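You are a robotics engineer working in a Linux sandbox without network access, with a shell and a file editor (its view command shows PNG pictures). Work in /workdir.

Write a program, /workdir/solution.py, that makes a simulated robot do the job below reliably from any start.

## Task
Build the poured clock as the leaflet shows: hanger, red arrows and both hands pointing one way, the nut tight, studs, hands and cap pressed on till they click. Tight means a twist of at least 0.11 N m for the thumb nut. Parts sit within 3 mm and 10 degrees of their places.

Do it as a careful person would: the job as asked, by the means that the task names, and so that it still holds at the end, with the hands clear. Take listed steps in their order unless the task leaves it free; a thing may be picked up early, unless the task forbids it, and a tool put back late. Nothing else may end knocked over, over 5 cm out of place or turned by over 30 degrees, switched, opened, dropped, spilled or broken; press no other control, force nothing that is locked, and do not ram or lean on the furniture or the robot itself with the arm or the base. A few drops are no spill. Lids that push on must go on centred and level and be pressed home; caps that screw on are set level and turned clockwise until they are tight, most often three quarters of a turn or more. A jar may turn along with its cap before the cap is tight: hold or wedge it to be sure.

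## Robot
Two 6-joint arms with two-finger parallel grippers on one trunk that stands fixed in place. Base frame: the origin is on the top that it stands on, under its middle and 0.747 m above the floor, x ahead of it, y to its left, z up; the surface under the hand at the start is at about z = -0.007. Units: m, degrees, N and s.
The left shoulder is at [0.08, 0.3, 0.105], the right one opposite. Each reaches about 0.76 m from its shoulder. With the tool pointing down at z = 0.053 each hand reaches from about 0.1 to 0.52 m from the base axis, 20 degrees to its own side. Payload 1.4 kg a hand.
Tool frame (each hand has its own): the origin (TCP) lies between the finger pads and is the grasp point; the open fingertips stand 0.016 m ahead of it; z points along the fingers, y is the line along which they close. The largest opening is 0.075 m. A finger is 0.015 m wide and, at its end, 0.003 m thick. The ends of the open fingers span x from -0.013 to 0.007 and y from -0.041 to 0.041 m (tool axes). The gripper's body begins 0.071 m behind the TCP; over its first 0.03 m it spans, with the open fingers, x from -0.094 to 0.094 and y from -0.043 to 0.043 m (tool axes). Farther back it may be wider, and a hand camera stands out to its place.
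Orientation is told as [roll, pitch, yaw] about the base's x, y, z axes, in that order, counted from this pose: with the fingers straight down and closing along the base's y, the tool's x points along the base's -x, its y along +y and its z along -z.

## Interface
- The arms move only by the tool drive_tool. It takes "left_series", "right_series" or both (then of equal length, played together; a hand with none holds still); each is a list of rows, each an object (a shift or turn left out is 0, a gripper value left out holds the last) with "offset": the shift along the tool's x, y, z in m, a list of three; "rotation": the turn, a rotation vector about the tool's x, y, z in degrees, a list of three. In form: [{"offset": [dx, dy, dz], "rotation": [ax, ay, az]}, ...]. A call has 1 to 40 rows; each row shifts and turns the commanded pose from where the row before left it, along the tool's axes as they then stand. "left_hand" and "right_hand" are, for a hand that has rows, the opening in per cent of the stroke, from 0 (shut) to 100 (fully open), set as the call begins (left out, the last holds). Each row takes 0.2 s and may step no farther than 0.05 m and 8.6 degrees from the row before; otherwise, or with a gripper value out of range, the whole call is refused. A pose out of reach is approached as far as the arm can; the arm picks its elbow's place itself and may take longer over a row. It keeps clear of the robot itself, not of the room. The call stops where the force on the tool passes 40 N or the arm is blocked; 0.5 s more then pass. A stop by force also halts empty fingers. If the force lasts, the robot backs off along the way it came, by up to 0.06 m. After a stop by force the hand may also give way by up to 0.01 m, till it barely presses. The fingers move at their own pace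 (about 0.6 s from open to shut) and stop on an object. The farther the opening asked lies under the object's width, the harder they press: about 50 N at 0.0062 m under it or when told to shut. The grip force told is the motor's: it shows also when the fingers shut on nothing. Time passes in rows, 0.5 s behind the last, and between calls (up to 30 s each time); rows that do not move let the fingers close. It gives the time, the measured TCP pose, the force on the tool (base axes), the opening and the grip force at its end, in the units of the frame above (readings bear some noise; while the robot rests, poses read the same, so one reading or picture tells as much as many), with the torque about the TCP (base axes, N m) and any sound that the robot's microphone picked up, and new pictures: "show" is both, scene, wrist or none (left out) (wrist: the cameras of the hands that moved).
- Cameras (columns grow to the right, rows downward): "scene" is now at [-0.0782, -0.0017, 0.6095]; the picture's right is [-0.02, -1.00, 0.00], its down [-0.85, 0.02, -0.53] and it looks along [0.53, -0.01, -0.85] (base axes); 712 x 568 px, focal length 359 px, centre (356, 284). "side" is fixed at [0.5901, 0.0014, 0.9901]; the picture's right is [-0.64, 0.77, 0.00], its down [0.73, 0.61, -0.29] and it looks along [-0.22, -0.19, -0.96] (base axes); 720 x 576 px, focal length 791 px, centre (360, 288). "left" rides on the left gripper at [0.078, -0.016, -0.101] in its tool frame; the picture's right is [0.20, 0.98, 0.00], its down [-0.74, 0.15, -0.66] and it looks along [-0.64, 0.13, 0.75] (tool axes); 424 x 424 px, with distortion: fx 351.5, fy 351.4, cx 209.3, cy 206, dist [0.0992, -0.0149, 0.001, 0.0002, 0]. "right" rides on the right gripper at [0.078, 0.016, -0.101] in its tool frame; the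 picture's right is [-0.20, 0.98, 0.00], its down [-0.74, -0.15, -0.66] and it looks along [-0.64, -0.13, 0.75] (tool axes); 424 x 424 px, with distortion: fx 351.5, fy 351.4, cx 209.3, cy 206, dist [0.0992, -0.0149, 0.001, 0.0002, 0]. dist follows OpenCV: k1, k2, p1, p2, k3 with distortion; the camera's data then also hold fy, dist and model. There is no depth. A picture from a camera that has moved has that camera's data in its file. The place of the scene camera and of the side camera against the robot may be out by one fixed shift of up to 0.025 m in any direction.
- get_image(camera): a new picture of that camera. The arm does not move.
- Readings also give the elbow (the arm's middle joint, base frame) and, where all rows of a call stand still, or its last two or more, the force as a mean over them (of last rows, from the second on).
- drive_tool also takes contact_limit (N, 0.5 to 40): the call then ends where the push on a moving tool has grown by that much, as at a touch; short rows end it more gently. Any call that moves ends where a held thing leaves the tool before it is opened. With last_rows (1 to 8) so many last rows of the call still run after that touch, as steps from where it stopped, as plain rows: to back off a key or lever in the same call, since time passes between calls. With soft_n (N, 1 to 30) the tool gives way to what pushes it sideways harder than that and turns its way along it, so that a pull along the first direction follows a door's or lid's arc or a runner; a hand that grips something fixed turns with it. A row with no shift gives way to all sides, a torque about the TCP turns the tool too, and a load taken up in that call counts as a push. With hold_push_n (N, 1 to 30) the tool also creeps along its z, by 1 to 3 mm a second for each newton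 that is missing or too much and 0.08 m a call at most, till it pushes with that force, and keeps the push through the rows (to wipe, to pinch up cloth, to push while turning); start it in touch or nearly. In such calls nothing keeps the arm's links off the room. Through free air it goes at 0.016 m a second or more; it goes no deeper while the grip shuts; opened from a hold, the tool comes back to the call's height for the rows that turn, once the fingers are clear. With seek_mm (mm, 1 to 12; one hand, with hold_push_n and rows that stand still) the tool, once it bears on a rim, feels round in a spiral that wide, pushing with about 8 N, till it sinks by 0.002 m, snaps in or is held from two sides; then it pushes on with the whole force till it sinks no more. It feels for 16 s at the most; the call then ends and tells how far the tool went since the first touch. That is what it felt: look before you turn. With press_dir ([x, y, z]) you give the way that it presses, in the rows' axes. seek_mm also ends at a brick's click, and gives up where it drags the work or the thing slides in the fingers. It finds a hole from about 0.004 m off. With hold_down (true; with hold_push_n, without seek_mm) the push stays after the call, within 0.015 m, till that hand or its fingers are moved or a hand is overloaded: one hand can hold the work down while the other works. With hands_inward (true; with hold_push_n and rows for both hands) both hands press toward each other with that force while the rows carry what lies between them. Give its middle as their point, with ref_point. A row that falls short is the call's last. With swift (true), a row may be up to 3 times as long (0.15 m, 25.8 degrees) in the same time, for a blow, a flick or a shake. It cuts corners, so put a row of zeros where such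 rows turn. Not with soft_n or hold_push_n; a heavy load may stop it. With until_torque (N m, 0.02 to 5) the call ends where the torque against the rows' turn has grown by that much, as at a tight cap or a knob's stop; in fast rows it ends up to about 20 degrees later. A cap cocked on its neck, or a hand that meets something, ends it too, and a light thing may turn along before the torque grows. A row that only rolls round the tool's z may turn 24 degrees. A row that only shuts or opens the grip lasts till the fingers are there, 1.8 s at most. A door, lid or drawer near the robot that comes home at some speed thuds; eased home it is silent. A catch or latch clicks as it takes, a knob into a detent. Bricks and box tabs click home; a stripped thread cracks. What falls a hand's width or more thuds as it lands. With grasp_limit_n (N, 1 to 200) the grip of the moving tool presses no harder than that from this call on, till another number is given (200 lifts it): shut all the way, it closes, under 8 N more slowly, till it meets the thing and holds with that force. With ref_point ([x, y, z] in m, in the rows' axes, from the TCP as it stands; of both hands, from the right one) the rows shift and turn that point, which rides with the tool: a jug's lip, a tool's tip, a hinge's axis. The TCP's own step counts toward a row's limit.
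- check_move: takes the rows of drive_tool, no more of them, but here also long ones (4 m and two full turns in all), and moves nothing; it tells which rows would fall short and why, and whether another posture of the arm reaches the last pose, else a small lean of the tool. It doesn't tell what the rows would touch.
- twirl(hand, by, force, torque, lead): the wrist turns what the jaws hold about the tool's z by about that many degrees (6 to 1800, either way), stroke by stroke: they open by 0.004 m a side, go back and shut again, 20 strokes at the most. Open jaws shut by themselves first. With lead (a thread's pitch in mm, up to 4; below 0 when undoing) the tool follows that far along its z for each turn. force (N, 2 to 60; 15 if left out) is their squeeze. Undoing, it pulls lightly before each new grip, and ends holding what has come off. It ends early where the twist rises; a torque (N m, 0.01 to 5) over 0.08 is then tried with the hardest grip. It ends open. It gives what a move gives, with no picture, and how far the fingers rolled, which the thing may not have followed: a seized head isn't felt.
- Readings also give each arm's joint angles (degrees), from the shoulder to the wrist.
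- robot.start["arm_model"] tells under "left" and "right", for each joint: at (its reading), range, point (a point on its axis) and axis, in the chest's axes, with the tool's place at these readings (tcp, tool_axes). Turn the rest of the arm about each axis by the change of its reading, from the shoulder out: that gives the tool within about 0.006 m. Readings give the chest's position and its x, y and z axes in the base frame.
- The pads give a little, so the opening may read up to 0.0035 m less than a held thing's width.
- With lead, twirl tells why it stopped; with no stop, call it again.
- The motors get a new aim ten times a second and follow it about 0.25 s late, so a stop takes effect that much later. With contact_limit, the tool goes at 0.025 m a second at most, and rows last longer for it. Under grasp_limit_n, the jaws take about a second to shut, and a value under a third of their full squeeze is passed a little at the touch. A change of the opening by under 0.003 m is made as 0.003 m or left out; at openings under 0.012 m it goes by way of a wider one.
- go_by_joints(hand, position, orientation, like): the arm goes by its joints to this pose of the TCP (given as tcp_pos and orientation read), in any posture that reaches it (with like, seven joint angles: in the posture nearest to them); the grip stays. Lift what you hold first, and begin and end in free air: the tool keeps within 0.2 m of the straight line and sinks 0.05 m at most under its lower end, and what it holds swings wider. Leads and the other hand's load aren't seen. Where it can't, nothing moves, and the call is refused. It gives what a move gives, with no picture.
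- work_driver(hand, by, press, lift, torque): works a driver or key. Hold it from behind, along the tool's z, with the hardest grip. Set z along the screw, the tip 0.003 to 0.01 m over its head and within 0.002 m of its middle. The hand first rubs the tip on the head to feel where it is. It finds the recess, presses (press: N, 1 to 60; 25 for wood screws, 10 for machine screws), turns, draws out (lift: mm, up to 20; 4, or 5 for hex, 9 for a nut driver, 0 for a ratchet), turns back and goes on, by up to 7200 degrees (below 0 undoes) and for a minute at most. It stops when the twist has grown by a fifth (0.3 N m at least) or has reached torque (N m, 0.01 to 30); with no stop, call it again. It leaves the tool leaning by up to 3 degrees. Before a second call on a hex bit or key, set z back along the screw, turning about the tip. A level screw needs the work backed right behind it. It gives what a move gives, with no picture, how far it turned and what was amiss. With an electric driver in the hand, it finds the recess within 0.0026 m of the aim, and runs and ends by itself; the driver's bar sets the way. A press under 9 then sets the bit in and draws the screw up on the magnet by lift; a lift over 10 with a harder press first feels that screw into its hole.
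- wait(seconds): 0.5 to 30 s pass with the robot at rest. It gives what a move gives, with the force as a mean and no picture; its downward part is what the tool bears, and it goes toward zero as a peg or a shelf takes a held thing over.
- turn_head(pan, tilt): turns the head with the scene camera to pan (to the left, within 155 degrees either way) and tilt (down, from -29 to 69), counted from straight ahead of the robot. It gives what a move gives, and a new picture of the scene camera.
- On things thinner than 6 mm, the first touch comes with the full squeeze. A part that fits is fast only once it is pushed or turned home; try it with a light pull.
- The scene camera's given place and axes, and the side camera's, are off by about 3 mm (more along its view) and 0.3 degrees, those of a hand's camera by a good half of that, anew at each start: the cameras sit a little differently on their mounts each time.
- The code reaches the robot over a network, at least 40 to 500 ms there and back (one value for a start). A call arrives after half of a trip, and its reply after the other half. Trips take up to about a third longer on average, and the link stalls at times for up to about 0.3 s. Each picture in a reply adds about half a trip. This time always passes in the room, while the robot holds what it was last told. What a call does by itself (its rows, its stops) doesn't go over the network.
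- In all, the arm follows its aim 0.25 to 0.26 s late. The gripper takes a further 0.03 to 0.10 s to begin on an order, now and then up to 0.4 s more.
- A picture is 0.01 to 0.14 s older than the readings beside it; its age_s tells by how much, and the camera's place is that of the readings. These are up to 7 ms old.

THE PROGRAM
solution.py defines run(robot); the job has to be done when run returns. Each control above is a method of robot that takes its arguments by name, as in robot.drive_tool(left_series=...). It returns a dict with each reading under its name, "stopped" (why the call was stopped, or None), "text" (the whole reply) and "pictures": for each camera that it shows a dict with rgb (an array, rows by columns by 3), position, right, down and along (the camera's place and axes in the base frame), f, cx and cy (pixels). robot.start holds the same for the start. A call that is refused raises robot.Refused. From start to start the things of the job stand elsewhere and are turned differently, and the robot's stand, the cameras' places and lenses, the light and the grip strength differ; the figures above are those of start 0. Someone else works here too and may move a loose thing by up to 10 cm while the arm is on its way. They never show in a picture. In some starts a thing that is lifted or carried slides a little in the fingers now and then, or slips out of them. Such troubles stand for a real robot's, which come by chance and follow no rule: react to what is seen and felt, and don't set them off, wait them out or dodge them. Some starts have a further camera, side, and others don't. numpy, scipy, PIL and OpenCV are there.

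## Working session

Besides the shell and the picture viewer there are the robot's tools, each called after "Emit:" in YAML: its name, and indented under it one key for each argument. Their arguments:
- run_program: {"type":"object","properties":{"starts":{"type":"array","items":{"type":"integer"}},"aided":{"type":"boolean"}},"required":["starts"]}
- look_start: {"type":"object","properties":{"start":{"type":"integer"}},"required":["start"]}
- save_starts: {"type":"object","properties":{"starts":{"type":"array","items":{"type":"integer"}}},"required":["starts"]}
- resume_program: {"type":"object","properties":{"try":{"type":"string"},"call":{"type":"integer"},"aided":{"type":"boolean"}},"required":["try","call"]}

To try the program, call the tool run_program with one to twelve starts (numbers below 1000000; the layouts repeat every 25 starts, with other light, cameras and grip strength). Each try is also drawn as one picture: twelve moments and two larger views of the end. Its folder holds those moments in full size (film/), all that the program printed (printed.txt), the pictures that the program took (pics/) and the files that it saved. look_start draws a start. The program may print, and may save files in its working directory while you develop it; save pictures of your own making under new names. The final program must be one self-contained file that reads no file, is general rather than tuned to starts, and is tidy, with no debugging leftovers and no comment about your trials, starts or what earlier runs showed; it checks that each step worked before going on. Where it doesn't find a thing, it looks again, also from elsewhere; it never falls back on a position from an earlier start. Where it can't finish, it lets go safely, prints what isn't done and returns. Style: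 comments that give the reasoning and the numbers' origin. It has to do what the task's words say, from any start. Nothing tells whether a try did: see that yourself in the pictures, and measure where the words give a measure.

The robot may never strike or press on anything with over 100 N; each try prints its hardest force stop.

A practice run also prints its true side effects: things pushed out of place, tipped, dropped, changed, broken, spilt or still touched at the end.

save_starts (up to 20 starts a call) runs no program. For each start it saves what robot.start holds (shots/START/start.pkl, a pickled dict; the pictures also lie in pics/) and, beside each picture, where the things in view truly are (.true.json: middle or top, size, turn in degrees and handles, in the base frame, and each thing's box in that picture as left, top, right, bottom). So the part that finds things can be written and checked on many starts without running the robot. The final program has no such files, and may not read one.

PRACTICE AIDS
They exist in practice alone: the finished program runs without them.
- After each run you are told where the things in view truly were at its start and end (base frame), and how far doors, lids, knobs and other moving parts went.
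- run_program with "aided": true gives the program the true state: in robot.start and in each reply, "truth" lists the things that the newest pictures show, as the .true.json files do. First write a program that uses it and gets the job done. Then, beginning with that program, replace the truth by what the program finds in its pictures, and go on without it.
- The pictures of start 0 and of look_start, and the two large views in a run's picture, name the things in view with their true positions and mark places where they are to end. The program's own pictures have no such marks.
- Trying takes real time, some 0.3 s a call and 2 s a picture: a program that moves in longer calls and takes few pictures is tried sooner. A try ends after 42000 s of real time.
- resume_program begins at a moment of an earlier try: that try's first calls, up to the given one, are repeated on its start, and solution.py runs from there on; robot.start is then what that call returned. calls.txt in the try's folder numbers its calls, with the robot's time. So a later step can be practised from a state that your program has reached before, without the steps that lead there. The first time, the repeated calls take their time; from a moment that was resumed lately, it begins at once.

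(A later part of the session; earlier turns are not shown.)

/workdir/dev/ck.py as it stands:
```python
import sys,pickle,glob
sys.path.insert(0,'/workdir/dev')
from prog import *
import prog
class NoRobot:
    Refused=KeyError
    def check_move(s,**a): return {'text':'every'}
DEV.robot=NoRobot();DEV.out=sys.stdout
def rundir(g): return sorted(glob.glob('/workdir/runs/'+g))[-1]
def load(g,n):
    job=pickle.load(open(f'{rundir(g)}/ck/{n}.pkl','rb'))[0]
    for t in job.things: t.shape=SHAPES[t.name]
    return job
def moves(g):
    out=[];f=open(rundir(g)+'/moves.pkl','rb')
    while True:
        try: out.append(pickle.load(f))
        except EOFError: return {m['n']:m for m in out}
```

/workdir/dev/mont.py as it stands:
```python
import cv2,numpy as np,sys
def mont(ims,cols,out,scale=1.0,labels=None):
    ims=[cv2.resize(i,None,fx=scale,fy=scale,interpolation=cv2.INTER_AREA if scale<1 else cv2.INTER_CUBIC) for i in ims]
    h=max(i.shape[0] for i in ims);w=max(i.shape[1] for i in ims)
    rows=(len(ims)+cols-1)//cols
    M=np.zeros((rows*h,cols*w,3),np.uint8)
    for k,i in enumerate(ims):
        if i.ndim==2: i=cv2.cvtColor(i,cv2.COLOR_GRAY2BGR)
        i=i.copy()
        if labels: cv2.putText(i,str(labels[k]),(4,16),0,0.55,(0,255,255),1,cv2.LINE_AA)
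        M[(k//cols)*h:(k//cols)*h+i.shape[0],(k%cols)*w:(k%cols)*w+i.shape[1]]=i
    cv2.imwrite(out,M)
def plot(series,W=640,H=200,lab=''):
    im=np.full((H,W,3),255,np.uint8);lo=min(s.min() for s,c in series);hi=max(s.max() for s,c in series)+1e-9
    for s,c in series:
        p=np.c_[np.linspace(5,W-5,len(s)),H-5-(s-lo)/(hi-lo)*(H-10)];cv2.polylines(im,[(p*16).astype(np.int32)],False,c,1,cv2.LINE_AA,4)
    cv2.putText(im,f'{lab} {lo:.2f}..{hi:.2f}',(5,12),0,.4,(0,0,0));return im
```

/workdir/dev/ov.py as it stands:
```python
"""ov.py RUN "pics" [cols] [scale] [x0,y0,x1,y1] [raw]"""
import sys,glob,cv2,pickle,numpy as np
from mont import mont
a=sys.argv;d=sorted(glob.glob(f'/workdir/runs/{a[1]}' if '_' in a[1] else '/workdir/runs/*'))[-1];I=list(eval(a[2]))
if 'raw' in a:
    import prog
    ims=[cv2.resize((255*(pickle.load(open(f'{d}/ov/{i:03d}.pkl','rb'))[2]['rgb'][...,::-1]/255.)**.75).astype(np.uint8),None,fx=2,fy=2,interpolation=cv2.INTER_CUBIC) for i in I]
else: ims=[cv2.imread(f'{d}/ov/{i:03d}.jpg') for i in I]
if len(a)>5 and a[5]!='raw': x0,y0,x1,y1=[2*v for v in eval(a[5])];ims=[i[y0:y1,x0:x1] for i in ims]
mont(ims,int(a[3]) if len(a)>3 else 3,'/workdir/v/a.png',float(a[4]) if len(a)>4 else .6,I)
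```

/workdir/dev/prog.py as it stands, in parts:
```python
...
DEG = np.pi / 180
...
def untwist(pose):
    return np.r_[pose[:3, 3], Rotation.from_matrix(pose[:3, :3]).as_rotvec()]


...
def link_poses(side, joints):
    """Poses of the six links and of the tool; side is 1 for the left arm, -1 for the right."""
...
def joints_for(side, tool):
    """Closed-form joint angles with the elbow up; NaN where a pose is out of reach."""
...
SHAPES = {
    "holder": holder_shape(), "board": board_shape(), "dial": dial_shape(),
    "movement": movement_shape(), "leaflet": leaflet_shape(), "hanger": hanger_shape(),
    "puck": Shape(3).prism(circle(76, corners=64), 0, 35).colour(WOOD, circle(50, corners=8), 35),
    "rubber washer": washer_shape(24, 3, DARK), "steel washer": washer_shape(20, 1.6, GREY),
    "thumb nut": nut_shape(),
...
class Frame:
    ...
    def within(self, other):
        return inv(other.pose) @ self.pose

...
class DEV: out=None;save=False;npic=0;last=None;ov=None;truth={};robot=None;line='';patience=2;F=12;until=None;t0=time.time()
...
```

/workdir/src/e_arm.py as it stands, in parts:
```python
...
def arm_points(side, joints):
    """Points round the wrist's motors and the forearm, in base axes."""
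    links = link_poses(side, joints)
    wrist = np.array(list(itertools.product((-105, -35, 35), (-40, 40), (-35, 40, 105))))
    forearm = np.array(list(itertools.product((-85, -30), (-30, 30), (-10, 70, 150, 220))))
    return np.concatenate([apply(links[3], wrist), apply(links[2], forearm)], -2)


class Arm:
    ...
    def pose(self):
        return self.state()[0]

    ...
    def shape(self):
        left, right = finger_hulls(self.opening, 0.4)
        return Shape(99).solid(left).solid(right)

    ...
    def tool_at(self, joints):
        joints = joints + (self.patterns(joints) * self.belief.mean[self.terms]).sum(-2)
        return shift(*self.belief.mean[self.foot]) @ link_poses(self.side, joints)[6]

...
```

```bash
cd /workdir; dev/G 041_start22 "held dial" "TROUBLE" t | cut -c1-250 | grep -v puck; echo; dev/G 041_start13 "put rubber" "TROUBLE" cp | cut -c1-200; echo; dev/G 041_start19 "put rubber" "" | grep -v -E "stroke|route|in hand|check" | cut -c1-200 | awk 'NR<70'
```

```text
== held dial call 240 real 298s [1.6 1.1 29.6] [1.1 0.6 23.2] [0.5 0.3 17.4] ~ [0.5 -0.1 15.8] [0.8 -0.5 16.4] ~ [1.1 -0.7 15.5] ~ [2.7 1.3 5.1]
dial [412 -227 30] yaw -56 tilt 0 | est [419.3 -231 30] yaw -55.8 tilt 0.3
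== put dial call 278 real 398s
spin 3.9
dial [412 -227 30] yaw -56 tilt 0 | est [419.3 -231 30] yaw -55.8 tilt 0.3
spin 3.2
dial [412 -227 30] yaw -56 tilt 0 | est [417.5 -231.9 30.4] yaw -54.8 tilt 0.3
spin 3.2
dial [412 -227 30] yaw -56 tilt 0 | est [417.8 -231.5 30.4] yaw -54.6 tilt 0.2
spin 3.5
dial [412 -227 30] yaw -56 tilt 0 | est [418.7 -230.7 30.5] yaw -55.3 tilt 0.2
TROUBLE the dial does not follow the fingers

== put rubber washer call 171 real 207s
plan dial right lean 90 way 22 tip 4 cost 12.5 pick 1.8 2 stations
c172 r 22r at [357 172.4 50.5] lag [-0.8 -0.1 -3.1] F [0 -0 -0] op 32.6 
p66:dial!(216 .51 m1.5) dial(230 .67 m1.8) puck!(24 .29 m4.3)
TROUBLE the dial is not seen where it should be

== put rubber washer call 210 real 282s
plan dial right lean 90 way 24 tip 5 cost 14.2 pick 2 2 stations
== held dial call 224 real 297s
== put dial call 256 real 326s
plan dial right lean 90 way 29 tip 5 cost 4.7 pick 1.9 1 stations
== held dial call 275 real 341s [0.0 -1.7 29.0] [-0.0 -1.3 17.8] [0.7 0.1 11.3]
== put dial call 302 real 382s
spin 0.3
plan steel washer right lean 20 way 10 tip 0 cost 1.1 pick 0 1 stations
== held steel washer call 316 real 394s [-0.8 -1.0 29.2] [0.9 -1.3 18.6] [1.6 -0.1 12.7] ~ [1.4 -0.5 12.7] ~ [1.6 -0.2 12.5] [-0.6 -0.5 12.5] ~ [-0.5 -0.7 4.6] [0.0 0.3 6.0]
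== put steel washer call 346 real 461s
plan thumb nut right lean 20 way 8 tip 0 cost 0.4 pick 0 1 stations
== held thumb nut call 360 real 472s [-0.1 0.8 21.9] [-0.4 -0.0 12.9] [0.1 0.7 4.5] [0.2 0.1 0.4]
== put thumb nut call 380 real 496s
spin 4.6
spin 0.8
plan stud left lean 4 way 29 tip 0 cost 0.1 pick 0 4 stations
== held stud call 517 real 1008s [-1.7 0.3 2.5] [-1.7 0.3 2.5] ~ [-1.7 0.3 2.7] ~ [-2.5 0.9 2.4] [2.5 0.3 2.7] ~ [3.1 -0.1 2.8] ~ [4.8 -0.2 2.1]
TROUBLE the stud went down beside its place
== trouble call 536 real 1047s [-0.7 0.5 2.6] [-0.7 0.5 2.7] ~ [-0.5 0.0 3] ~ [-0.8 0.3 3.0] [0.3 -0.2 -0.0]
c559 l 5r at [279.6 81.3 51] lag [16.9 1.8 -30.6] F [-6 0 18] op 10.7 {'heard': 'snap'}
press 20 True 28
== put stud call 563 real 1106s
plan stud left lean 12 way 29 tip 0 cost 0.2 pick 0 3 stations
== held stud call 583 real 1118s [0.4 -0.1 0.3] [0.5 -0.2 0.1]
c601 l 5r at [332.7 141.9 48.6] lag [-24.4 2.1 -38.4] F [-2 4 24] op 10.7 {'heard': 'snap'}
press 25 True 10
== put stud call 605 real 1154s
plan stud right lean 12 way 2 tip 0 cost 0.2 pick 0 2 stations
== held stud call 615 real 1164s [0.5 1.2 3.6] ~ [0.4 0.0 0.5] [0.3 -0.3 1.1]
c632 r 5r at [334.5 26.1 49.5] lag [-16.5 -8.3 -62.4] F [-3 -4 21] op 10.6 {'heard': 'snap'}
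press 25 True 7
== put stud call 636 real 1208s
plan stud right lean 24 way 1 tip 0 cost 0.6 pick 0.1 1 stations
== held stud call 651 real 1219s [0.2 1.1 5.0] ~ [0.0 -0.7 1.5] [0.2 -0.2 1.4]
c667 r 5r at [389.6 83.3 50.3] lag [-54.2 -46.6 -74.1] F [1 -1 16] op 10.5 {'heard': 'snap'}
press 20 True 55
== put stud call 671 real 1259s
plan hour hand right lean 20 way 30 tip 0 cost 0.4 pick 0.1 1 stations
== held hour hand call 684 real 1270s [0.3 -0.5 11.8] [-0.4 -0.1 6.6]
c693 r 12r at [335.3 84.4 63.2] lag [-5.5 -6.6 -8.3] F [-1 -2 1] op 12.9 {'heard': 'snap'} ~ [-1.1 -0.3 0.9]
press 2 True 30
== put hour hand call 698 real 1296s
plan minute hand right lean 20 way 30 tip 0 cost 0.5 pick 0.1 1 stations
== held minute hand call 709 real 1306s [0.1 1.7 12.1] ~ [0.2 1.5 12.1] ~ [3.6 5.9 10.1] [3.7 4.2 10.3] ~ [3.5 3.4 10.1] ~ [5.2 4.9 9.6] [2.0 -1.2 9.7] ~ [1.9 -0.9 9.7] ~ [4.9 -3.1 9.6] [2.0 -1.1 9.6]
c746 r 5r at [334.8 83.3 71.8] lag [-3 -5.1 -6.3] F [-2 -2 -0] op 12.7 {'heard': 'snap'}
press 2 True 49
== put minute hand call 750 real 1429s
TROUBLE the cap is nowhere to be seen
== trouble call 778 real 1457s
TROUBLE the cap is nowhere to be seen
== trouble call 804 real 1482s
TROUBLE the cap is nowhere to be seen
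== trouble call 830 real 1509s
end 833 calls 297 pictures real 1513s
```

```bash
cd /workdir; dev/G 041_start19 "held minute" "put minute" cp "min" | cut -c1-150 | head -60; dev/G 041_start19 "put minute" "TROUBLE" cp xx | cut -c1-100 | tr '\n' ';' | sed 's/lag \[[^]]*\] F \[[^]]*\]//g'
```

```text
== held minute hand call 709 real 1306s
c710 r 11r at [336.2 87.6 106] lag [-1.1 -2.9 -3.8] F [2 2 0] op 13.2
p254:minu(117 .93 m1.3)
c712 r 3r at [336.8 84.6 87.4] lag [-1.4 -1.5 0.9] F [2 2 0] op 13.1
p255:minu(118 .86 m1.2)
c714 r 5r at [337.3 85.9 83.4] lag [-2.6 -2.4 -5.5] F [2 3 4] op 13
p256:minu!(117 .45 m0.6) minu(117 .96 m0.8)* [0.1 1.7 12.1]
c716 r 12r at [336 86.7 83.1] lag [-3.8 -4.2 -11.3] F [1 2 2] op 13 ~
p257:minu(115 .94 m1.6) [0.2 1.5 12.1]
c718 r 12r at [338.9 88.5 82.8] lag [-6.6 -10 -13.8] F [-2 -1 3] op 13 ~
p258:minu(115 .82 m1) minu(115 .94 m1.5)* [3.6 5.9 10.1]
c720 r 5r at [337.1 86.7 83.3] lag [-3.3 -6 -10] F [3 2 5] op 13
p259:minu(119 .94 m1) [3.7 4.2 10.3]
c722 r 12r at [336.5 86.4 83.5] lag [-3.8 -5.8 -12.4] F [-0 1 2] op 13 ~
p260:minu(117 .92 m1.1) [3.5 3.4 10.1]
c724 r 12r at [337.4 87.2 82.7] lag [-7.4 -9.9 -14.6] F [-1 -4 2] op 13 ~
p261:minu(117 .75 m0.9) minu(115 .94 m0.4)* [5.2 4.9 9.6]
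c726 r 7r at [334.6 81.4 83.8] lag [-3.8 -1.5 -6.8] F [2 2 4] op 12.9
p262:minu(115 .94 m1.2) [2.0 -1.2 9.7]
c728 r 12r at [335.9 80.7 83.2] lag [-5.2 -7.8 -13.7] F [1 2 4] op 12.9 ~
p263:minu(115 .94 m1) [1.9 -0.9 9.7]
c730 r 12r at [335.7 81 83.5] lag [-8.1 -6 -14.4] F [2 2 5] op 12.9 ~
p264:minu(115 .66 m0.6) minu(120 .97 m0.2)* [4.9 -3.1 9.6]
c732 r 7r at [334.2 82 83.7] lag [-4 -1.6 -6.4] F [0 1 3] op 12.9
p265:minu(113 .98 m0.9) [2.0 -1.1 9.6]
c734 r 12r at [335.7 81.1 83.3] lag [-5.5 -7.4 -13.6] F [1 1 4] op 12.9 ~
p266:minu(113 .96 m1.2) [1.9 -1.0 9.7]
c736 r 12r at [336.6 80.3 83.5] lag [-9.4 -5.1 -14.4] F [0 0 4] op 12.9 ~
p267:minu(113 .86 m1.1) [5.3 -3.4 9.7]
c738 r 7r at [332.4 82.4 83.9] lag [-3.6 -1.1 -6.6] F [2 3 3] op 12.9
p268:minu(113 .70 m0.8) minu(117 .94 m0.1)* [-0.8 -0.1 9.8]
c740 r 12r at [334.6 83.1 78.2] lag [-10.7 -8.3 -9.3] F [2 1 1] op 12.9 ~
p269:minu(113 .88 m1.5) [3.0 -0.0 4.6]
c742 r 4r at [335.5 82.9 78.4] lag [-5.2 -2.2 -8.1] F [2 1 4] op 12.9
p270:minu(113 .92 m1.2) [3.0 0.1 4.6]
c744 r 12r at [336 81.6 74.6] lag [-4.3 -6.1 -9.1] F [2 3 0] op 12.7 ~
p271:minu!(110 .54 m0.5) minu(110 .95 m0.2)* [2.1 0.7 0.7]
c746 r 5r at [334.8 83.3 71.8] lag [-3 -5.1 -6.3] F [-2 -2 -0] op 12.7 {'heard': 'snap'}
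press 2 True 49
c747 r 5r at [336.2 83 72.9] lag [1.6 0.1 5.3] F [-0 0 -3] op 12.7
c748 r 3r at [337.2 83.4 74.7] lag [-2.2 -1 -0.2] F [1 1 -0] op 27.7 
c749 r 8r at [339.4 83.1 119.9] lag [-2 -0.8 -3.5] F [-1 -2 -0] op 27.7
p272:minu(80 .93 m0.4)
== put minute hand call 750 real 1429s
== put minute hand call 750 real 1429s;c751 r 3r at [338.5 84.2 120.9]  op 39.7 ;c752 r 11r at [333.2 74.7 182]  op 39.7;c753 r 6r at [279.6 25.2 137.8]  op 74.7 ;p273:;c755 r 13r at [275.5 -300.5 401.4]  op 74.7;c759 l 11r at [279 71 220.9]  op 74.7 ;p274:;c761 l 9r at [379.1 282 223]  op 74.7 ;p275:;c763 l 9r at [283.9 519 223.6]  op 74.7 ;p276:;c766 l 9r at [77.6 589.8 200.1]  op 74.7 ;p277:;c769 l 14r at [273.1 297.5 396.6]  op 74.7;c771 r 10r at [265.5 -93.3 200.4]  op 74.7 ;p278:;c773 r 7r at [321.7 54.7 111.3]  op 74.7 ;p279:;c775 r 12r at [353.3 -280.5 199.3]  op 74.7 ;p280:;c777 r 14r at [375.7 -372.4 69.3]  op 74.7 ;p281:;TROUBLE the cap is nowhere to be seen;
```

```bash
cd /workdir; cat src/c_belief.py; sed -n 110,280p src/d_vision.py
```

```text
# ------------------------------------------------------------------ what is known, and how well

def doubt(xy=0.0, z=0.0, tilt=0.0, yaw=0.0, lying=np.eye(4)):
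    """Standard deviations of a pose, in the axes of a thing that lies so. Angles in degrees."""
    return abs([[xy, xy, z], [tilt * DEG, tilt * DEG, yaw * DEG]] @ lying[:3, :3]).ravel()


class Belief:
    """One Kalman filter over all unknowns, so that what a picture tells of one thing also
    corrects the arm that took it and everything that arm has seen before."""

    def __init__(self):
        self.mean = np.zeros(0)
        self.cov = np.zeros((0, 0))

    def add(self, sigmas):
        index = len(self.mean) + np.arange(len(sigmas))
        self.mean = np.pad(self.mean, (0, len(index)))
        self.cov = np.pad(self.cov, (0, len(index)))
        self.fade(index, 0, sigmas)
        return index

    def fade(self, index, kept, sigmas):
        """These unknowns keep that share of their value and get fresh noise."""
        scale = np.ones(len(self.mean))
        scale[index] = kept
        self.mean = self.mean * scale
        self.cov = self.cov * np.outer(scale, scale)
        self.cov[index, index] += np.square(sigmas)

    def gain(self, rows):
        """Kalman gain for measurement rows that are scaled to unit noise."""
        spread = self.cov @ rows.T
        return spread @ inv(rows @ spread + np.eye(len(rows)))

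    def update(self, rows, misses):
        gain = self.gain(rows)
        self.mean = self.mean + gain @ misses
        cov = self.cov - gain @ (rows @ self.cov)
        self.cov = (cov + cov.T) / 2


class Frame:
    """A pose that is known, with some doubt, relative to a parent frame."""

    def __init__(self, belief, parent, local, sigmas):
        self.belief, self.parent, self.local = belief, parent, local
        self.index = belief.add(sigmas)

    def state(self):
        """The pose in base axes and its twist for a change of each unknown."""
        if self.parent:
            base, slopes = self.parent.state()
        else:
            base, slopes = np.eye(4), np.zeros((6, len(self.belief.mean)))
        error = self.belief.mean[self.index]
        slopes[:, self.index] = adjoint(base @ self.local @ shift(*error[:3]))
        return base @ self.local @ twist(error), slopes

    @property
    def pose(self):
        return self.state()[0]

    def seen_from(self, other):
        """The pose in the other's axes, with the slopes in its own."""
        (pose, slopes), (base, base_slopes) = self.state(), other.state()
        return inv(base) @ pose, adjoint(inv(pose)) @ (slopes - base_slopes)

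    def within(self, other):
        return inv(other.pose) @ self.pose

    def put(self, parent, local, sigmas):
        """Forgets where it was."""
        self.parent, self.local = parent, local
        self.belief.fade(self.index, 0, sigmas)

    def loosen(self, sigmas):
        self.belief.fade(self.index, 1, sigmas)

    def hand_over(self, parent, step=np.eye(4)):
        """From now on it moves with another parent; what is known of it is kept. A step in
        its own axes corrects a pose that was taken for a look-alike."""
        local, slopes = self.seen_from(parent)
        self.parent, self.local = parent, local @ step
        change = np.eye(len(self.belief.mean))
        change[self.index] = adjoint(inv(step)) @ slopes
        self.belief.cov = change @ self.belief.cov @ change.T
        self.belief.mean = self.belief.mean.copy()
        self.belief.mean[self.index] = 0


class Thing(Frame):
    def __init__(self, belief, name, shape):
        super().__init__(belief, None, np.eye(4), doubt())
        self.name, self.shape = name, shape

    @property
    def middle(self):
        return apply(self.pose, self.shape.middle[None])[0]

    @property
    def root(self):
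        """The lowest thing of the pile that this one is part of."""
        return self.parent.root if isinstance(self.parent, Thing) else self

    def rests_on(self, other):
        parent = self.parent
        return parent is other or isinstance(parent, Thing) and parent.rests_on(other)
        pixels = self.project(apply(poses, spots[:, :3]))
        return self.sample(pixels, spots[:, 3].astype(int), blur) @ spots[:, 4]

    def cover(self, thing):
        """How much more of the thing's silhouette has its colour than has not, in mm squared."""
        pose, inside = thing.within(self.camera), np.zeros_like(self.clear)
        for _, corners in thing.shape.solids:
            self.fill(inside, apply(pose, corners), 1)
        member = self.layers[0][inside & self.clear > 0, int(thing.shape.spots[0, 3])]
        return (2 * member - 1).sum() * ((pose @ [*thing.shape.middle, 1])[Z] / self.focal[0]) ** 2

    def fill(self, mask, corners, value):
        """Paints a convex solid, given in camera axes, into the mask."""
        pixels = np.clip(self.project(corners), -3000, 3000).round().astype(np.int32)
        cv2.fillConvexPoly(mask, cv2.convexHull(pixels), value)

    def nearest_edges(self, pixels, normals, reach):
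        """For each pixel the offset along its normal to a near, strong edge, and its strength."""
        steps = np.arange(-reach - 1.5, reach + 1.6, 0.5)
        line = pixels[:, None] + steps[:, None] * normals[:, None]
        tone = sum(cv2.remap(self.tone, np.float32(line + k * normals[:, None, ::-1] * [-1, 1]),
                             None, cv2.INTER_CUBIC, borderMode=cv2.BORDER_REPLICATE)
                   for k in (-1, 0, 1))
        # The square root would draw an edge to its dark side, so it is undone to locate one.
        contrast, slope = (norm(t[:, 3:-1] - t[:, 1:-3] + (t[:, 4:] - t[:, :-4]) / 2, axis=2) / 6
                           for t in (tone, tone ** 2))
        before, here, after = slope[:, :-2], slope[:, 1:-1], slope[:, 2:]
        contrast, steps = contrast[:, 1:-1], steps[3:-3]
        peak = (here >= before) & (here > after) & (contrast > 0.2)
        merit = peak * np.minimum(contrast, 1.5) * np.exp(-0.5 * (steps / (0.6 * reach)) ** 2)
        best = np.arange(len(pixels)), merit.argmax(1)
        curve = np.minimum(before[best] - 2 * here[best] + after[best], -1e-6)
        offset = steps[best[1]] + peak[best] * 0.25 * (before[best] - after[best]) / curve
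        return offset, np.minimum(contrast[best], 1) * peak[best]


def hidden(points, eye, blockers):
    """Which points (base axes) are hidden from the eye by (shape, pose) pairs."""
    out = np.zeros(len(points), bool)
    rays = points - eye
    rays /= norm(rays, axis=1, keepdims=True)
    for shape, pose in blockers:
        size = norm(shape.corners, axis=1).max()
        near = np.flatnonzero(norm(np.cross(rays, pose[:3, 3] - eye), axis=1) < size)
        ends = apply(inv(pose), np.r_[points[near], [eye]])
        for planes, _ in shape.solids if len(near) else []:
            height = ends @ planes[:, :3].T + planes[:, 3] + 0.15
            start, end = height[:-1], height[-1]
            cut = start / (start - end + 1e-9)
            enter = np.where(start > 0, np.where(end > 0, 9, cut), 0).max(1)
            leave = np.where(end > 0, np.where(start > 0, -9, cut), 1).min(1)
            out[near] |= enter < leave
    return out


class Outline:
    """The edge points and colour spots of a thing that a picture should show."""

    def __init__(self, picture, thing, blockers):
        self.picture, self.thing = picture, thing
        pose, eye = thing.pose, picture.camera.pose[:3, 3]
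        # A held thing lies partly before the fingers, so their mask won't do for it.
        masked = thing.parent is not picture.camera.parent
        blockers = [(other.shape, place) for other, place in blockers.items()
                    if other is not thing or len(thing.shape.solids) > 1]
        if not masked and thing.shape.solids:
            blockers.append((thing.parent.shape, thing.parent.pose))
        edges = thing.shape.edges
        sight = apply(inv(pose), eye[None]) - edges[:, :3]
        left, right = (sight * edges[:, 6:9]).sum(1) > 0, (sight * edges[:, 9:12]).sum(1) > 0
        plain = (sight * (edges[:, 6:9] + edges[:, 9:12])).sum(1) > 0.35 * norm(sight, axis=1)
        edges = edges[(left ^ right) | (plain & (edges[:, 12] > 0))]    # not at a grazing angle
        pixels = picture.project(apply(thing.within(picture.camera), edges[:, :3]))
        # Points closer than 2.5 pixels would tell the same.
        keep = np.unique(np.floor(pixels / 2.5) @ [1, 1e4], return_index=True)[1]
        total = len(keep)
        keep = keep[picture.shows(pixels[keep], masked)]
        self.edges = edges[keep][~hidden(apply(pose, edges[keep, :3]), eye, blockers)]
        self.share = len(self.edges) / max(total, 1)
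        spots = thing.shape.spots[:None if len(self.edges) else 0]
        self.spots = spots[~hidden(apply(pose, spots[:, :3]), eye, blockers)]

    def trace(self, pose):
        """Pixels and normals of the edge points, and the pixels' slopes for the thing's twist."""
        points, project = self.edges[:, :3], self.picture.project
        pixels = project(apply(pose, points))
        along = project(apply(pose, points + 0.01 * self.edges[:, 3:6])) - pixels
        normals = along[:, ::-1] * [1, -1] / (norm(along, axis=1, keepdims=True) + 1e-12)
        slopes = (project(apply(pose @ twist(1e-5 * np.eye(6)), points)) - pixels) / 1e-5
        return pixels, normals, np.moveaxis(slopes, 0, -1)

    def colour_share(self):
        """How well the spots in view have their colours; a half if there are none."""
        pose = self.thing.within(self.picture.camera)
        spots = self.spots[self.picture.shows(self.picture.project(apply(pose, self.spots[:, :3])))]
        return ((self.picture.colour_match(pose, spots, 0) + 0.05)
                / (np.maximum(spots[:, 4], 0).sum() + 0.1))


def rough_fit(outline, riders, random, span):
    """Where the doubt spans several pixels, tries poses drawn from it against ever less
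    blurred edges and colours, within some span (mm and degrees). What rides on the thing
    helps. Gives the change of the mean."""
    picture, thing = outline.picture, outline.thing
    pose, slopes = thing.seen_from(picture.camera)
    cov = slopes @ thing.belief.cov @ slopes.T + np.diag(doubt(0.01, 0.01, 0.01, 0.01) ** 2)
    root = np.linalg.cholesky(inv(inv(cov) + np.diag(doubt(span, 99, 99, span) ** -2)))
    flow = outline.trace(pose)[2].reshape(-1, 6) @ root / np.sqrt(len(outline.edges))
    _, sizes, modes = np.linalg.svd(flow, full_matrices=False)
    if sizes[0] < 1.2:
        return 0
    modes = modes @ root.T
    points, normals, spots = [], [], []
    parts = [outline] + [rider for rider in riders if len(rider.edges)]
    for part in parts:
        local = part.thing.within(thing)
        points.append(apply(local, part.edges[:, :3]))
        normals.append(part.trace(pose @ local)[1])
        spots.append(np.c_[apply(local, part.spots[:, :3]), part.spots[:, 3:]])
    points, normals, spots = (np.concatenate(a) for a in (points, normals, spots))
    some = random.permutation(len(points))[:160]
    count = int(np.clip(40 * np.prod(np.hypot(1, sizes / 6)), 300, 2500))
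    draws = random.normal(0, 1.3, (count, 6))
    draws[0] = 0
    for blur in (7, 4, 4, 2, 2, 1)[0 if sizes[0] > 12 else 2 if sizes[0] > 4 else 3:]:
        poses = pose @ twist(draws @ modes)
        pixels = picture.project(apply(poses, points[some]))
        merit = (picture.along_edge(pixels, normals[some], blur).mean(1) * (1 + 1.2 * blur)
                 + picture.colour_match(poses, spots, blur) / (1 + len(parts))
                 - 0.004 * (draws ** 2).sum(1))
        best = draws[np.argsort(-merit)[:count // 30]]
        nudge = random.normal(0, 1, (count // 2, 6)) / np.hypot(1.5, sizes / (0.5 * blur))
        draws = np.r_[best, np.resize(best, nudge.shape) + nudge]
    return thing.belief.cov @ slopes.T @ inv(cov) @ (best[0] @ modes)


def fine_fit(outline, prior):
    """Pulls the outline onto the picture's edges, as an iterated Kalman update from the mean
    prior. Gives the share of the points that then lie on an edge."""
    picture, thing, belief = outline.picture, outline.thing, outline.thing.belief
    for reach in (4, 3, 2, 1.5):
        pose, slopes = thing.seen_from(picture.camera)
        pixels, normals, flow = outline.trace(pose)
        offsets, strength = picture.nearest_edges(pixels, normals, reach)
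        found = pixels + offsets[:, None] * normals
        strength = strength * (picture.along_edge(found, normals, 0) >= 0)
        rows = np.einsum("nk,nkj->nj", normals, flow)
        misses = offsets + rows @ slopes @ (belief.mean - prior)
        # Blur makes a thing look 0.3 pixels bigger or smaller; that is not taken for distance.
        swell = ((pixels - pixels.mean(0)) * normals).sum(1)
        swell *= 0.3 / (swell.std() + abs(swell.mean()) + 1e-6)
        left = offsets
        for _ in range(3):
            # Edges are found within 0.4 pixels, but only some 60 of them err independently.
            weights = strength / (1 + (left / (0.25 * reach)) ** 2) / (1 + len(rows) / 60) / 0.16
            system = np.c_[swell, rows, misses] * np.sqrt(weights)[:, None]
            small = np.linalg.qr(np.r_[system, np.eye(1, 8), np.zeros((7, 8))], mode="r")[1:7, 1:]
            change = belief.gain(small[:, :6] @ slopes) @ small[:, 6]
            left = misses - rows @ slopes @ change
        belief.mean = prior + change
    belief.mean = prior
    belief.update(small[:, :6] @ slopes, small[:, 6])
    return np.mean((abs(left) < 0.8) & (strength > 0))
```

```bash
cd /workdir/dev; cat >> ck.py <<'E'
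def pic(g,i):
    job,arm,data=pickle.load(open(f'{rundir(g)}/ov/{i:03d}.pkl','rb'))
    for t in job.things: t.shape=SHAPES[t.name]
    return job,arm,data
E
cat > t1.py <<'E'
from ck import *
DEV.out=None
for g,I in (('041_start19',[255,257,259,262,265,268,269,271]),('041_start1',range(50,66,2))):
    ref=None
    for i in I:
        job,arm,data=pic(g,i)
        if not arm or not arm.held: continue
        L=arm.held.within(arm);ref=L if ref is None else ref
        print(i,arm.held.name,L[:3,3],untwist(L@inv(ref))[3:]/DEG,'depth',norm(arm.held.within(arm.camera)[:3,3]).round(1))
E
python t1.py
```

```text
255 minute hand [ 6.61  0.   17.56] [0. 0. 0.] depth 142.3
257 minute hand [ 7.1   0.   16.85] [-0.8   2.79 -2.43] depth 141.5
259 minute hand [ 5.34 -0.58 19.45] [ 0.48  2.12 -2.42] depth 144.7
262 minute hand [ 4.82 -0.59 20.48] [ 0.24  2.19 -2.97] depth 145.8
265 minute hand [ 4.78 -0.51 20.51] [-0.49  1.97 -3.54] depth 145.8
268 minute hand [ 4.84 -0.53 20.42] [-0.28  2.08 -3.68] depth 145.7
269 minute hand [ 5.01 -0.53 20.26] [-0.49  2.4  -4.13] depth 145.5
271 minute hand [ 4.96 -0.51 20.17] [-0.67  1.98 -4.11] depth 145.5
50 hanger [36.78 -0.53 -3.61] [-0.  0.  0.] depth 109.2
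52 hanger [36.74 -0.56 -3.5 ] [ 0.37 -0.03 -0.22] depth 109.3
54 hanger [35.83 -0.73 -3.14] [ 1.77  0.73 -1.19] depth 110.1
56 hanger [35.79 -0.73 -3.13] [ 1.8   0.79 -1.19] depth 110.1
58 hanger [33.19 -1.05 -4.96] [ 4.83  5.55 -3.06] depth 109.6
60 hanger [31.48 -0.82 -7.8 ] [ 3.35  9.79 -2.24] depth 107.7
64 hanger [32.3  -0.76 -8.95] [ 2.92  9.88 -2.  ] depth 106.4
```

```bash
cd /workdir/dev; python ov.py 041_start13 "[66]" 1 0.45; cp ../v/a.png /tmp/a1.png; python ov.py 041_start19 "[275,276,277]" 3 0.3; python -c "
import cv2,numpy as np
a=cv2.imread('/tmp/a1.png');b=cv2.imread('../v/a.png');b=np.pad(b,((0,a.shape[0]-b.shape[0]),(0,0),(0,0)));cv2.imwrite('../v/a.png',np.hstack([a,b]))"; ./G 041_start13 "TROUBLE" "" p "dia" | grep -E "^p|TROU" | tr '\n' ' '; cat > t1.py <<'E'
from ck import *
m=moves('041_start1');job=load('041_start1',476);arm=job.arms[1];q=m[476]['q'];print(q/DEG,(m[476]['cmd']-q)/DEG)
T=arm.tool_at(q[None]);a=arm_points(-1,joints_for(-1,T))[0];print(a[a[:,1].argmin()],link_poses(-1,joints_for(-1,T))[2][0,:3,3])
for x in (-100,0,100,200,300):
    i=int((x+350)/2);ys=np.flatnonzero(~job.beyond_walls[i])*2-950;print(x,ys.min(),ys.max())
print(job.belief.mean[job.head.parent.index],job.belief.mean[job.head.index],job.table.pose[2,3])
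E
python t1.py; ./G 041_start1 "held dial" "TROUBLE" cm | cut -c1-130;./G 041_start1 "put dial" "TROUBLE" cm | cut -c1-130
```

```text
TROUBLE the dial is not seen where it should be p67:dial(161 .92 m1) p68:dial(323 .95 m1.3) plan dial right lean 90 way 22 tip 4 cost 12.5 pick 1.8 2 stations p69:dial!(220 .53 m1.2) dial!(217 .54 m1) TROUBLE the dial is not seen where it should be p70:dial(155 .88 m1) p71:dial(323 .96 m0.8) plan dial right lean 90 way 22 tip 4 cost 12.5 pick 1.8 2 stations p72:dial!(224 .54 m2.4) dial!(233 .59 m1.7) TROUBLE the dial is not seen where it should be [ 57.15 -29.91 140.86  56.28 -20.39 -55.85] [-0.81 -1.55  0.92  1.82  0.79 -4.65]
[  22.24 -407.87  365.4 ] [  -3.27 -392.03  333.81]
-100 -388 948
0 -408 948
100 -396 948
200 -386 948
300 -374 948
[-4.91 -9.59 -5.92  0.    0.    0.  ] [ 2.38  1.89 -0.04 -0.    0.    0.01] -3.073045404511366
== held dial call 291 real 328s
c293 r 6r at [293.7 330.2 80.9] lag [1 0.2 3.5] F [-3 -4 -0] op 4.5
c296 r 2r at [294 330.4 67.6] lag [0.4 -0.5 0.7] F [0 1 -1] op 4.5 miss [-1.6 1.2 5.1]
c299 r 2r at [293.7 330.5 69.9] lag [-0 -0 5.5] F [-2 -1 -1] op 4.5 miss [-4.4 -9.6 0]
c302 r 2r at [289.6 320.8 63.8] lag [0.6 -0.7 11.1] F [3 6 -0] op 4.5 miss [3.6 10.1 5.2]
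c305 r 2r at [293.6 330.4 72.6] lag [-2.3 1.3 -1.5] F [4 5 -0] op 4.5 miss [-0.8 2.3 -3.8]
c308 r 2r at [293.5 331.5 65.7] lag [-1.8 1.2 3.2] F [-1 -2 1] op 4.5 miss [0.3 -5.7 1.6]
c311 r 2r at [294.4 325.8 62.6] lag [1.7 -1.5 11] F [1 1 -1] op 4.5 miss [2.5 7.4 3.4]
c314 r 2r at [297.8 333.1 70.9] lag [-0.8 0.1 -0.6] F [-2 -3 -0] op 4.5 miss [-1.5 0.3 -5.9]
TROUBLE the right hand does not get to where it is sent
== put dial call 339 real 407s
plan dial right lean 90 way 16 tip 4 cost 12.7 pick 1.8 2 stations
c344 r 13r at [229.2 291.9 57.4] lag [-1 -0.3 -4.7] F [-1 -3 0] op 32.5 
c346 r 2r at [232.2 299.8 52.8] lag [-1.5 2.3 -2.2] F [-0 -2 0] op 32.5 miss [-2.0 1.5 -0.1]
c348 r 2r at [233 300.7 53.3] lag [-2 1.7 -2.8] F [-1 -2 1] op 32.5 miss [-1.8 0.6 -0.7]
c350 r 4r at [236.5 321.5 43.9] lag [-0.6 5.8 -5.4] F [-1 -4 1] op 32.5 {'right hand out of reach, approached as far as the arm ca
TROUBLE the right arm stopped: right hand out of reach, approached as far as the arm can
```

View /workdir/v/a.png

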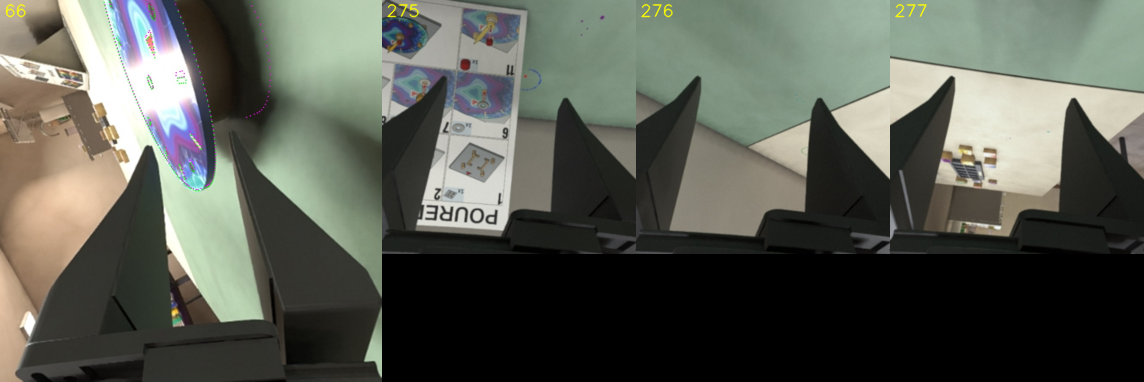

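```bash
cd /workdir/dev; ./G 041_start1 "held dial" "TROUBLE" p | cut -c1-200 | head -12; cat > t1.py <<'E'
from ck import *
m=moves('041_start1');print(m[350]['q']/DEG,m[350]['cmd']/DEG,m[299]['q']/DEG)
for i in range(84,100):
    job,arm,data=pic('041_start1',i);a=job.arms[1]
    if a.held: L=a.held.within(a);print(i,'hand' if arm else 'head',L[:3,3],L[:3,2],a.pose[:3,3]-a.reading[:3,3])
E
python t1.py
```

```text
== held dial call 291 real 328s
p91:hold(296 .96 m0.5) boar(198 .98 m0.8) dial(143 .78 m1.2) dial(146 .83 m1)
p92:dial(67 .69 m0.7) dial(73 .77 m4.4) puck!(62 .66 m2.5) puck!(61 .69 m2.6)
p93:hold(286 .95 m0.4) boar(190 .99 m0.6) dial(145 .81 m1.1) dial(136 .84 m1.1)
p94:dial(68 .72 m0.3) dial(71 .69 m5.1) puck!(55 .69 m2.3) puck!(56 .77 m2.1)
p95:hold(289 .93 m0.3) boar(190 .99 m0.4) dial(145 .83 m0.8)
p96:dial(68 .63 m0.5) dial(78 .85 m3.2)* puck!(65 .69 m2.4) puck!(66 .61 m1.9)
p97:hold(275 .93 m0.2) boar(205 .96 m0.4) dial(146 .79 m3.5) dial(145 .79 m2.2)
p98:dial(70 .80 m0.9) dial!(69 .52 m3.4) puck!(63 .49 m2.1) puck!(67 .61 m2.1)
p99:hold(278 .93 m0.2) boar(191 .97 m0.2) dial(143 .85 m2.3)
p100:dial(69 .67 m0.5) dial(70 .67 m2.3) puck!(70 .51 m2) puck!(70 .59 m1.9)
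p101:hold(273 .94 m0.2) boar(189 .98 m0.2) dial(152 .83 m1.7)
[ 69.41  48.38  87.43 -24.2   -8.2   89.02] [ 69.8   49.91  85.55 -23.51  -7.56  89.11] [ 57.87  67.88  48.4   -7.32 -47.3   69.78]
89 head [25.55 -2.82 64.93] [-0.  1.  0.] [ 11.94  -7.04 -15.09]
90 hand [26.53 -2.82 65.54] [-0.01  1.    0.02] [ 11.06  -6.97 -15.9 ]
91 head [27.8  -2.93 66.62] [-0.01  1.   -0.01] [ 11.3   -2.63 -12.83]
92 hand [27.8  -2.92 66.52] [-0.01  1.   -0.  ] [ 13.1   -3.18 -14.2 ]
93 head [27.55 -2.9  66.51] [-0.    1.   -0.01] [ 12.81  -2.96 -13.68]
94 hand [27.58 -2.9  66.47] [-0.    1.   -0.01] [ 13.26  -3.28 -15.25]
95 head [27.51 -2.91 66.51] [-0.    1.   -0.01] [ 13.24  -2.97 -14.6 ]
96 hand [27.43 -2.93 66.6 ] [-0.    1.   -0.01] [ 13.42  -3.   -15.39]
97 head [21.29 -1.98 74.9 ] [-0.01  1.    0.03] [ 12.87  -1.93 -14.02]
98 hand [27.94 -0.91 66.11] [-0.01  1.    0.04] [ 12.66  -2.73 -16.21]
99 head [27.63 -0.88 66.18] [-0.01  1.    0.04] [ 12.81  -1.88 -14.22]
```

```bash
cd /workdir/dev; ./G 041_start19 "plan stud left lean 4" "TROUBLE" cpm "stu" | cut -c1-150 | sed 's/F \[[^]]*\]//' | head -30; ./G 041_start19 "put thumb" "plan stud" | grep -E "stroke|spin" | sed 's/stroke//; s/height//; s/drift//' | tr '\n' ';'; ./G 041_start19 "" "TROUBLE" | tail -4
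```

```text
plan stud left lean 4 way 29 tip 0 cost 0.1 pick 0 4 stations
c503 l 24r at [170.2 -24.4 50.4] lag [0.4 -2.4 -0.8]  op 30.2 
p175:stud(38 .95 m1.9)
c505 l 3r at [170.9 -25.3 31.2] lag [-0.8 0.9 -3.3]  op 23.2 
p176:stud(41 .93 m1.2)
c507 l 2r at [171.2 -24.6 18.9] lag [-1.2 0.2 -1.4]  op 23.2
p177:stud(42 .95 m0.7) miss [-0.4 -1.4 2.3]
c509 l 2r at [170.7 -25 18.8] lag [-0.9 -1.5 2.3]  op 23.2
p178:stud(42 .95 m0.6) miss [-0.4 -0.6 2.0]
c511 l 2r at [170.8 -27.1 21.1] lag [-1.1 0.5 2.4]  op 23.2
p179:stud(42 .90 m0.5) miss [-0.0 1.3 -0.3]
c513 l 3r at [170.7 -26.1 20.4] lag [-0.4 1.8 -0.1]  op 10.7 {'grasp_limit_n': 200, 'left_hand': 0}
c516 l 5r at [170.6 -28.6 46.9] lag [0.1 0.1 4.2]  op 10.7
p180:stud(27 .96 m0.1)
in hand [-0.29 1.45 -0.22 0.09 0.03 0.05]
== held stud call 517 real 1008s
c519 l 6r at [277 79.4 76.4] lag [-0.9 2.9 2.6]  op 10.7
p181:stud(26 1.00 m0.6)
c521 l 3r at [275.7 81.1 62.6] lag [0.9 0.5 -1]  op 10.7
p182:stud(26 .96 m0.5) miss [1.1 -0.5 0.9]
c523 l 5r at [275 80.8 56.4] lag [1.6 0.4 -4.9]  op 10.7
p183:stud(26 .85 m0.2) [-1.7 0.3 2.5]
c525 l 4r at [275.7 81.2 56.1] lag [1.8 0.2 -7.4]  op 10.7
p184:stud(26 .92 m0.4) [-1.7 0.3 2.5]
c527 l 12r at [274.4 80.4 56.6] lag [-2.2 2.5 -9.2]  op 10.7 ~
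p185:stud(27 .93 m0.2) [-1.7 0.3 2.7]
c529 l 12r at [275.3 82 56.5] lag [2.2 -0.7 -4.6]  op 10.7 ~
p186:stud(27 .93 m0.1) [-2.5 0.9 2.4]
c531 l 7r at [279.4 81 56.5] lag [-0.2 0.5 -7.9]  op 10.7
p187:stud(27 .93 m0.1) [2.5 0.3 2.7]
 0 0  6.3  -0.2; 248 0  5.7  -1.5; 496 0  5.1  -1.7; 744 0  4.5  -2.2; 992 0  3.8  -2.2; 1240 0  3  -2.7; 1488 0  2.5  -2.9; 1736 0  2.2  -4.6;spin 4.6;spin 0.8; 1936 0  1.2  -0.6; 2184 0  0.8  -0.8; 2368 1  0.2  -1.4; 2468 2  0.2  -0.3;plan rubber washer right lean 20 way 12 tip 0 cost 0.4 pick 0 1 stations
in hand [0.31 -0.21 0.74 0.7 -0.39 -0.2]
== held rubber washer call 173 real 203s [-0.2 0.0 37.5] ~ [0.5 -0.6 25.0] [0.4 0.8 19.2]
TROUBLE a pose is out of the right arm's reach
```

```bash
cd /workdir/dev; ./G 041_start19 "held rubber" "put rubber" cpm "rub" | cut -c1-150 | sed 's/F \[[^]]*\]//' | head -14; cat > t1.py <<'E'
from ck import *
m=moves('041_start19')
for n in range(174,188):
    if n in m: print(n,m[n]['q']/DEG)
E
python t1.py
```

```text
== held rubber washer call 173 real 203s
c175 r 9r at [334.3 84.1 97.5] lag [-1.9 1.3 -1]  op 22.4
p64:rubb(80 .96 m0.3)
c177 r 3r at [333.5 83.6 80.4] lag [-1.5 1.5 3.1]  op 22.4
p65:rubb(80 .94 m0.2) miss [0.8 0.8 3.4]
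c179 r 2r at [333.7 83.7 81.5] lag [-0.7 2.7 5]  op 22.4
p66:rubb(80 .95 m0.2) miss [0.3 0.1 0.7]
c181 r 5r at [332.7 85.3 76.6] lag [-0.5 0.1 -2]  op 22.4
p67:rubb(80 .97 m0.1) [-0.2 0.0 37.5]
c183 r 12r at [332.8 81.9 63.6] lag [-6.7 -4.8 -4.3]  op 21.6 ~
p68:rubb!(68 .56 m0.2) rubb(67 .90 m2.3)* [0.5 -0.6 25.0]
c185 r 6r at [332.5 85.4 58.8] lag [0.2 0.5 -2.3]  op 21.6
p69:rubb(66 .97 m0.7) [0.4 0.8 19.2]
TROUBLE a pose is out of the right arm's reach
175 [54.18 38.03 59.41 64.15 -0.82  4.16]
177 [54.13 37.56 63.89 60.21 -1.11  4.21]
179 [54.13 37.42 63.71 60.25 -0.99  4.2 ]
181 [54.27 37.37 65.06 58.84 -1.07  4.24]
183 [54.26 38.45 66.06 58.29 -0.75  4.36]
185 [56.29 53.28 40.66 78.51  4.54  4.76]
187 [56.22 48.16 37.94 86.54  4.52  4.69]
```

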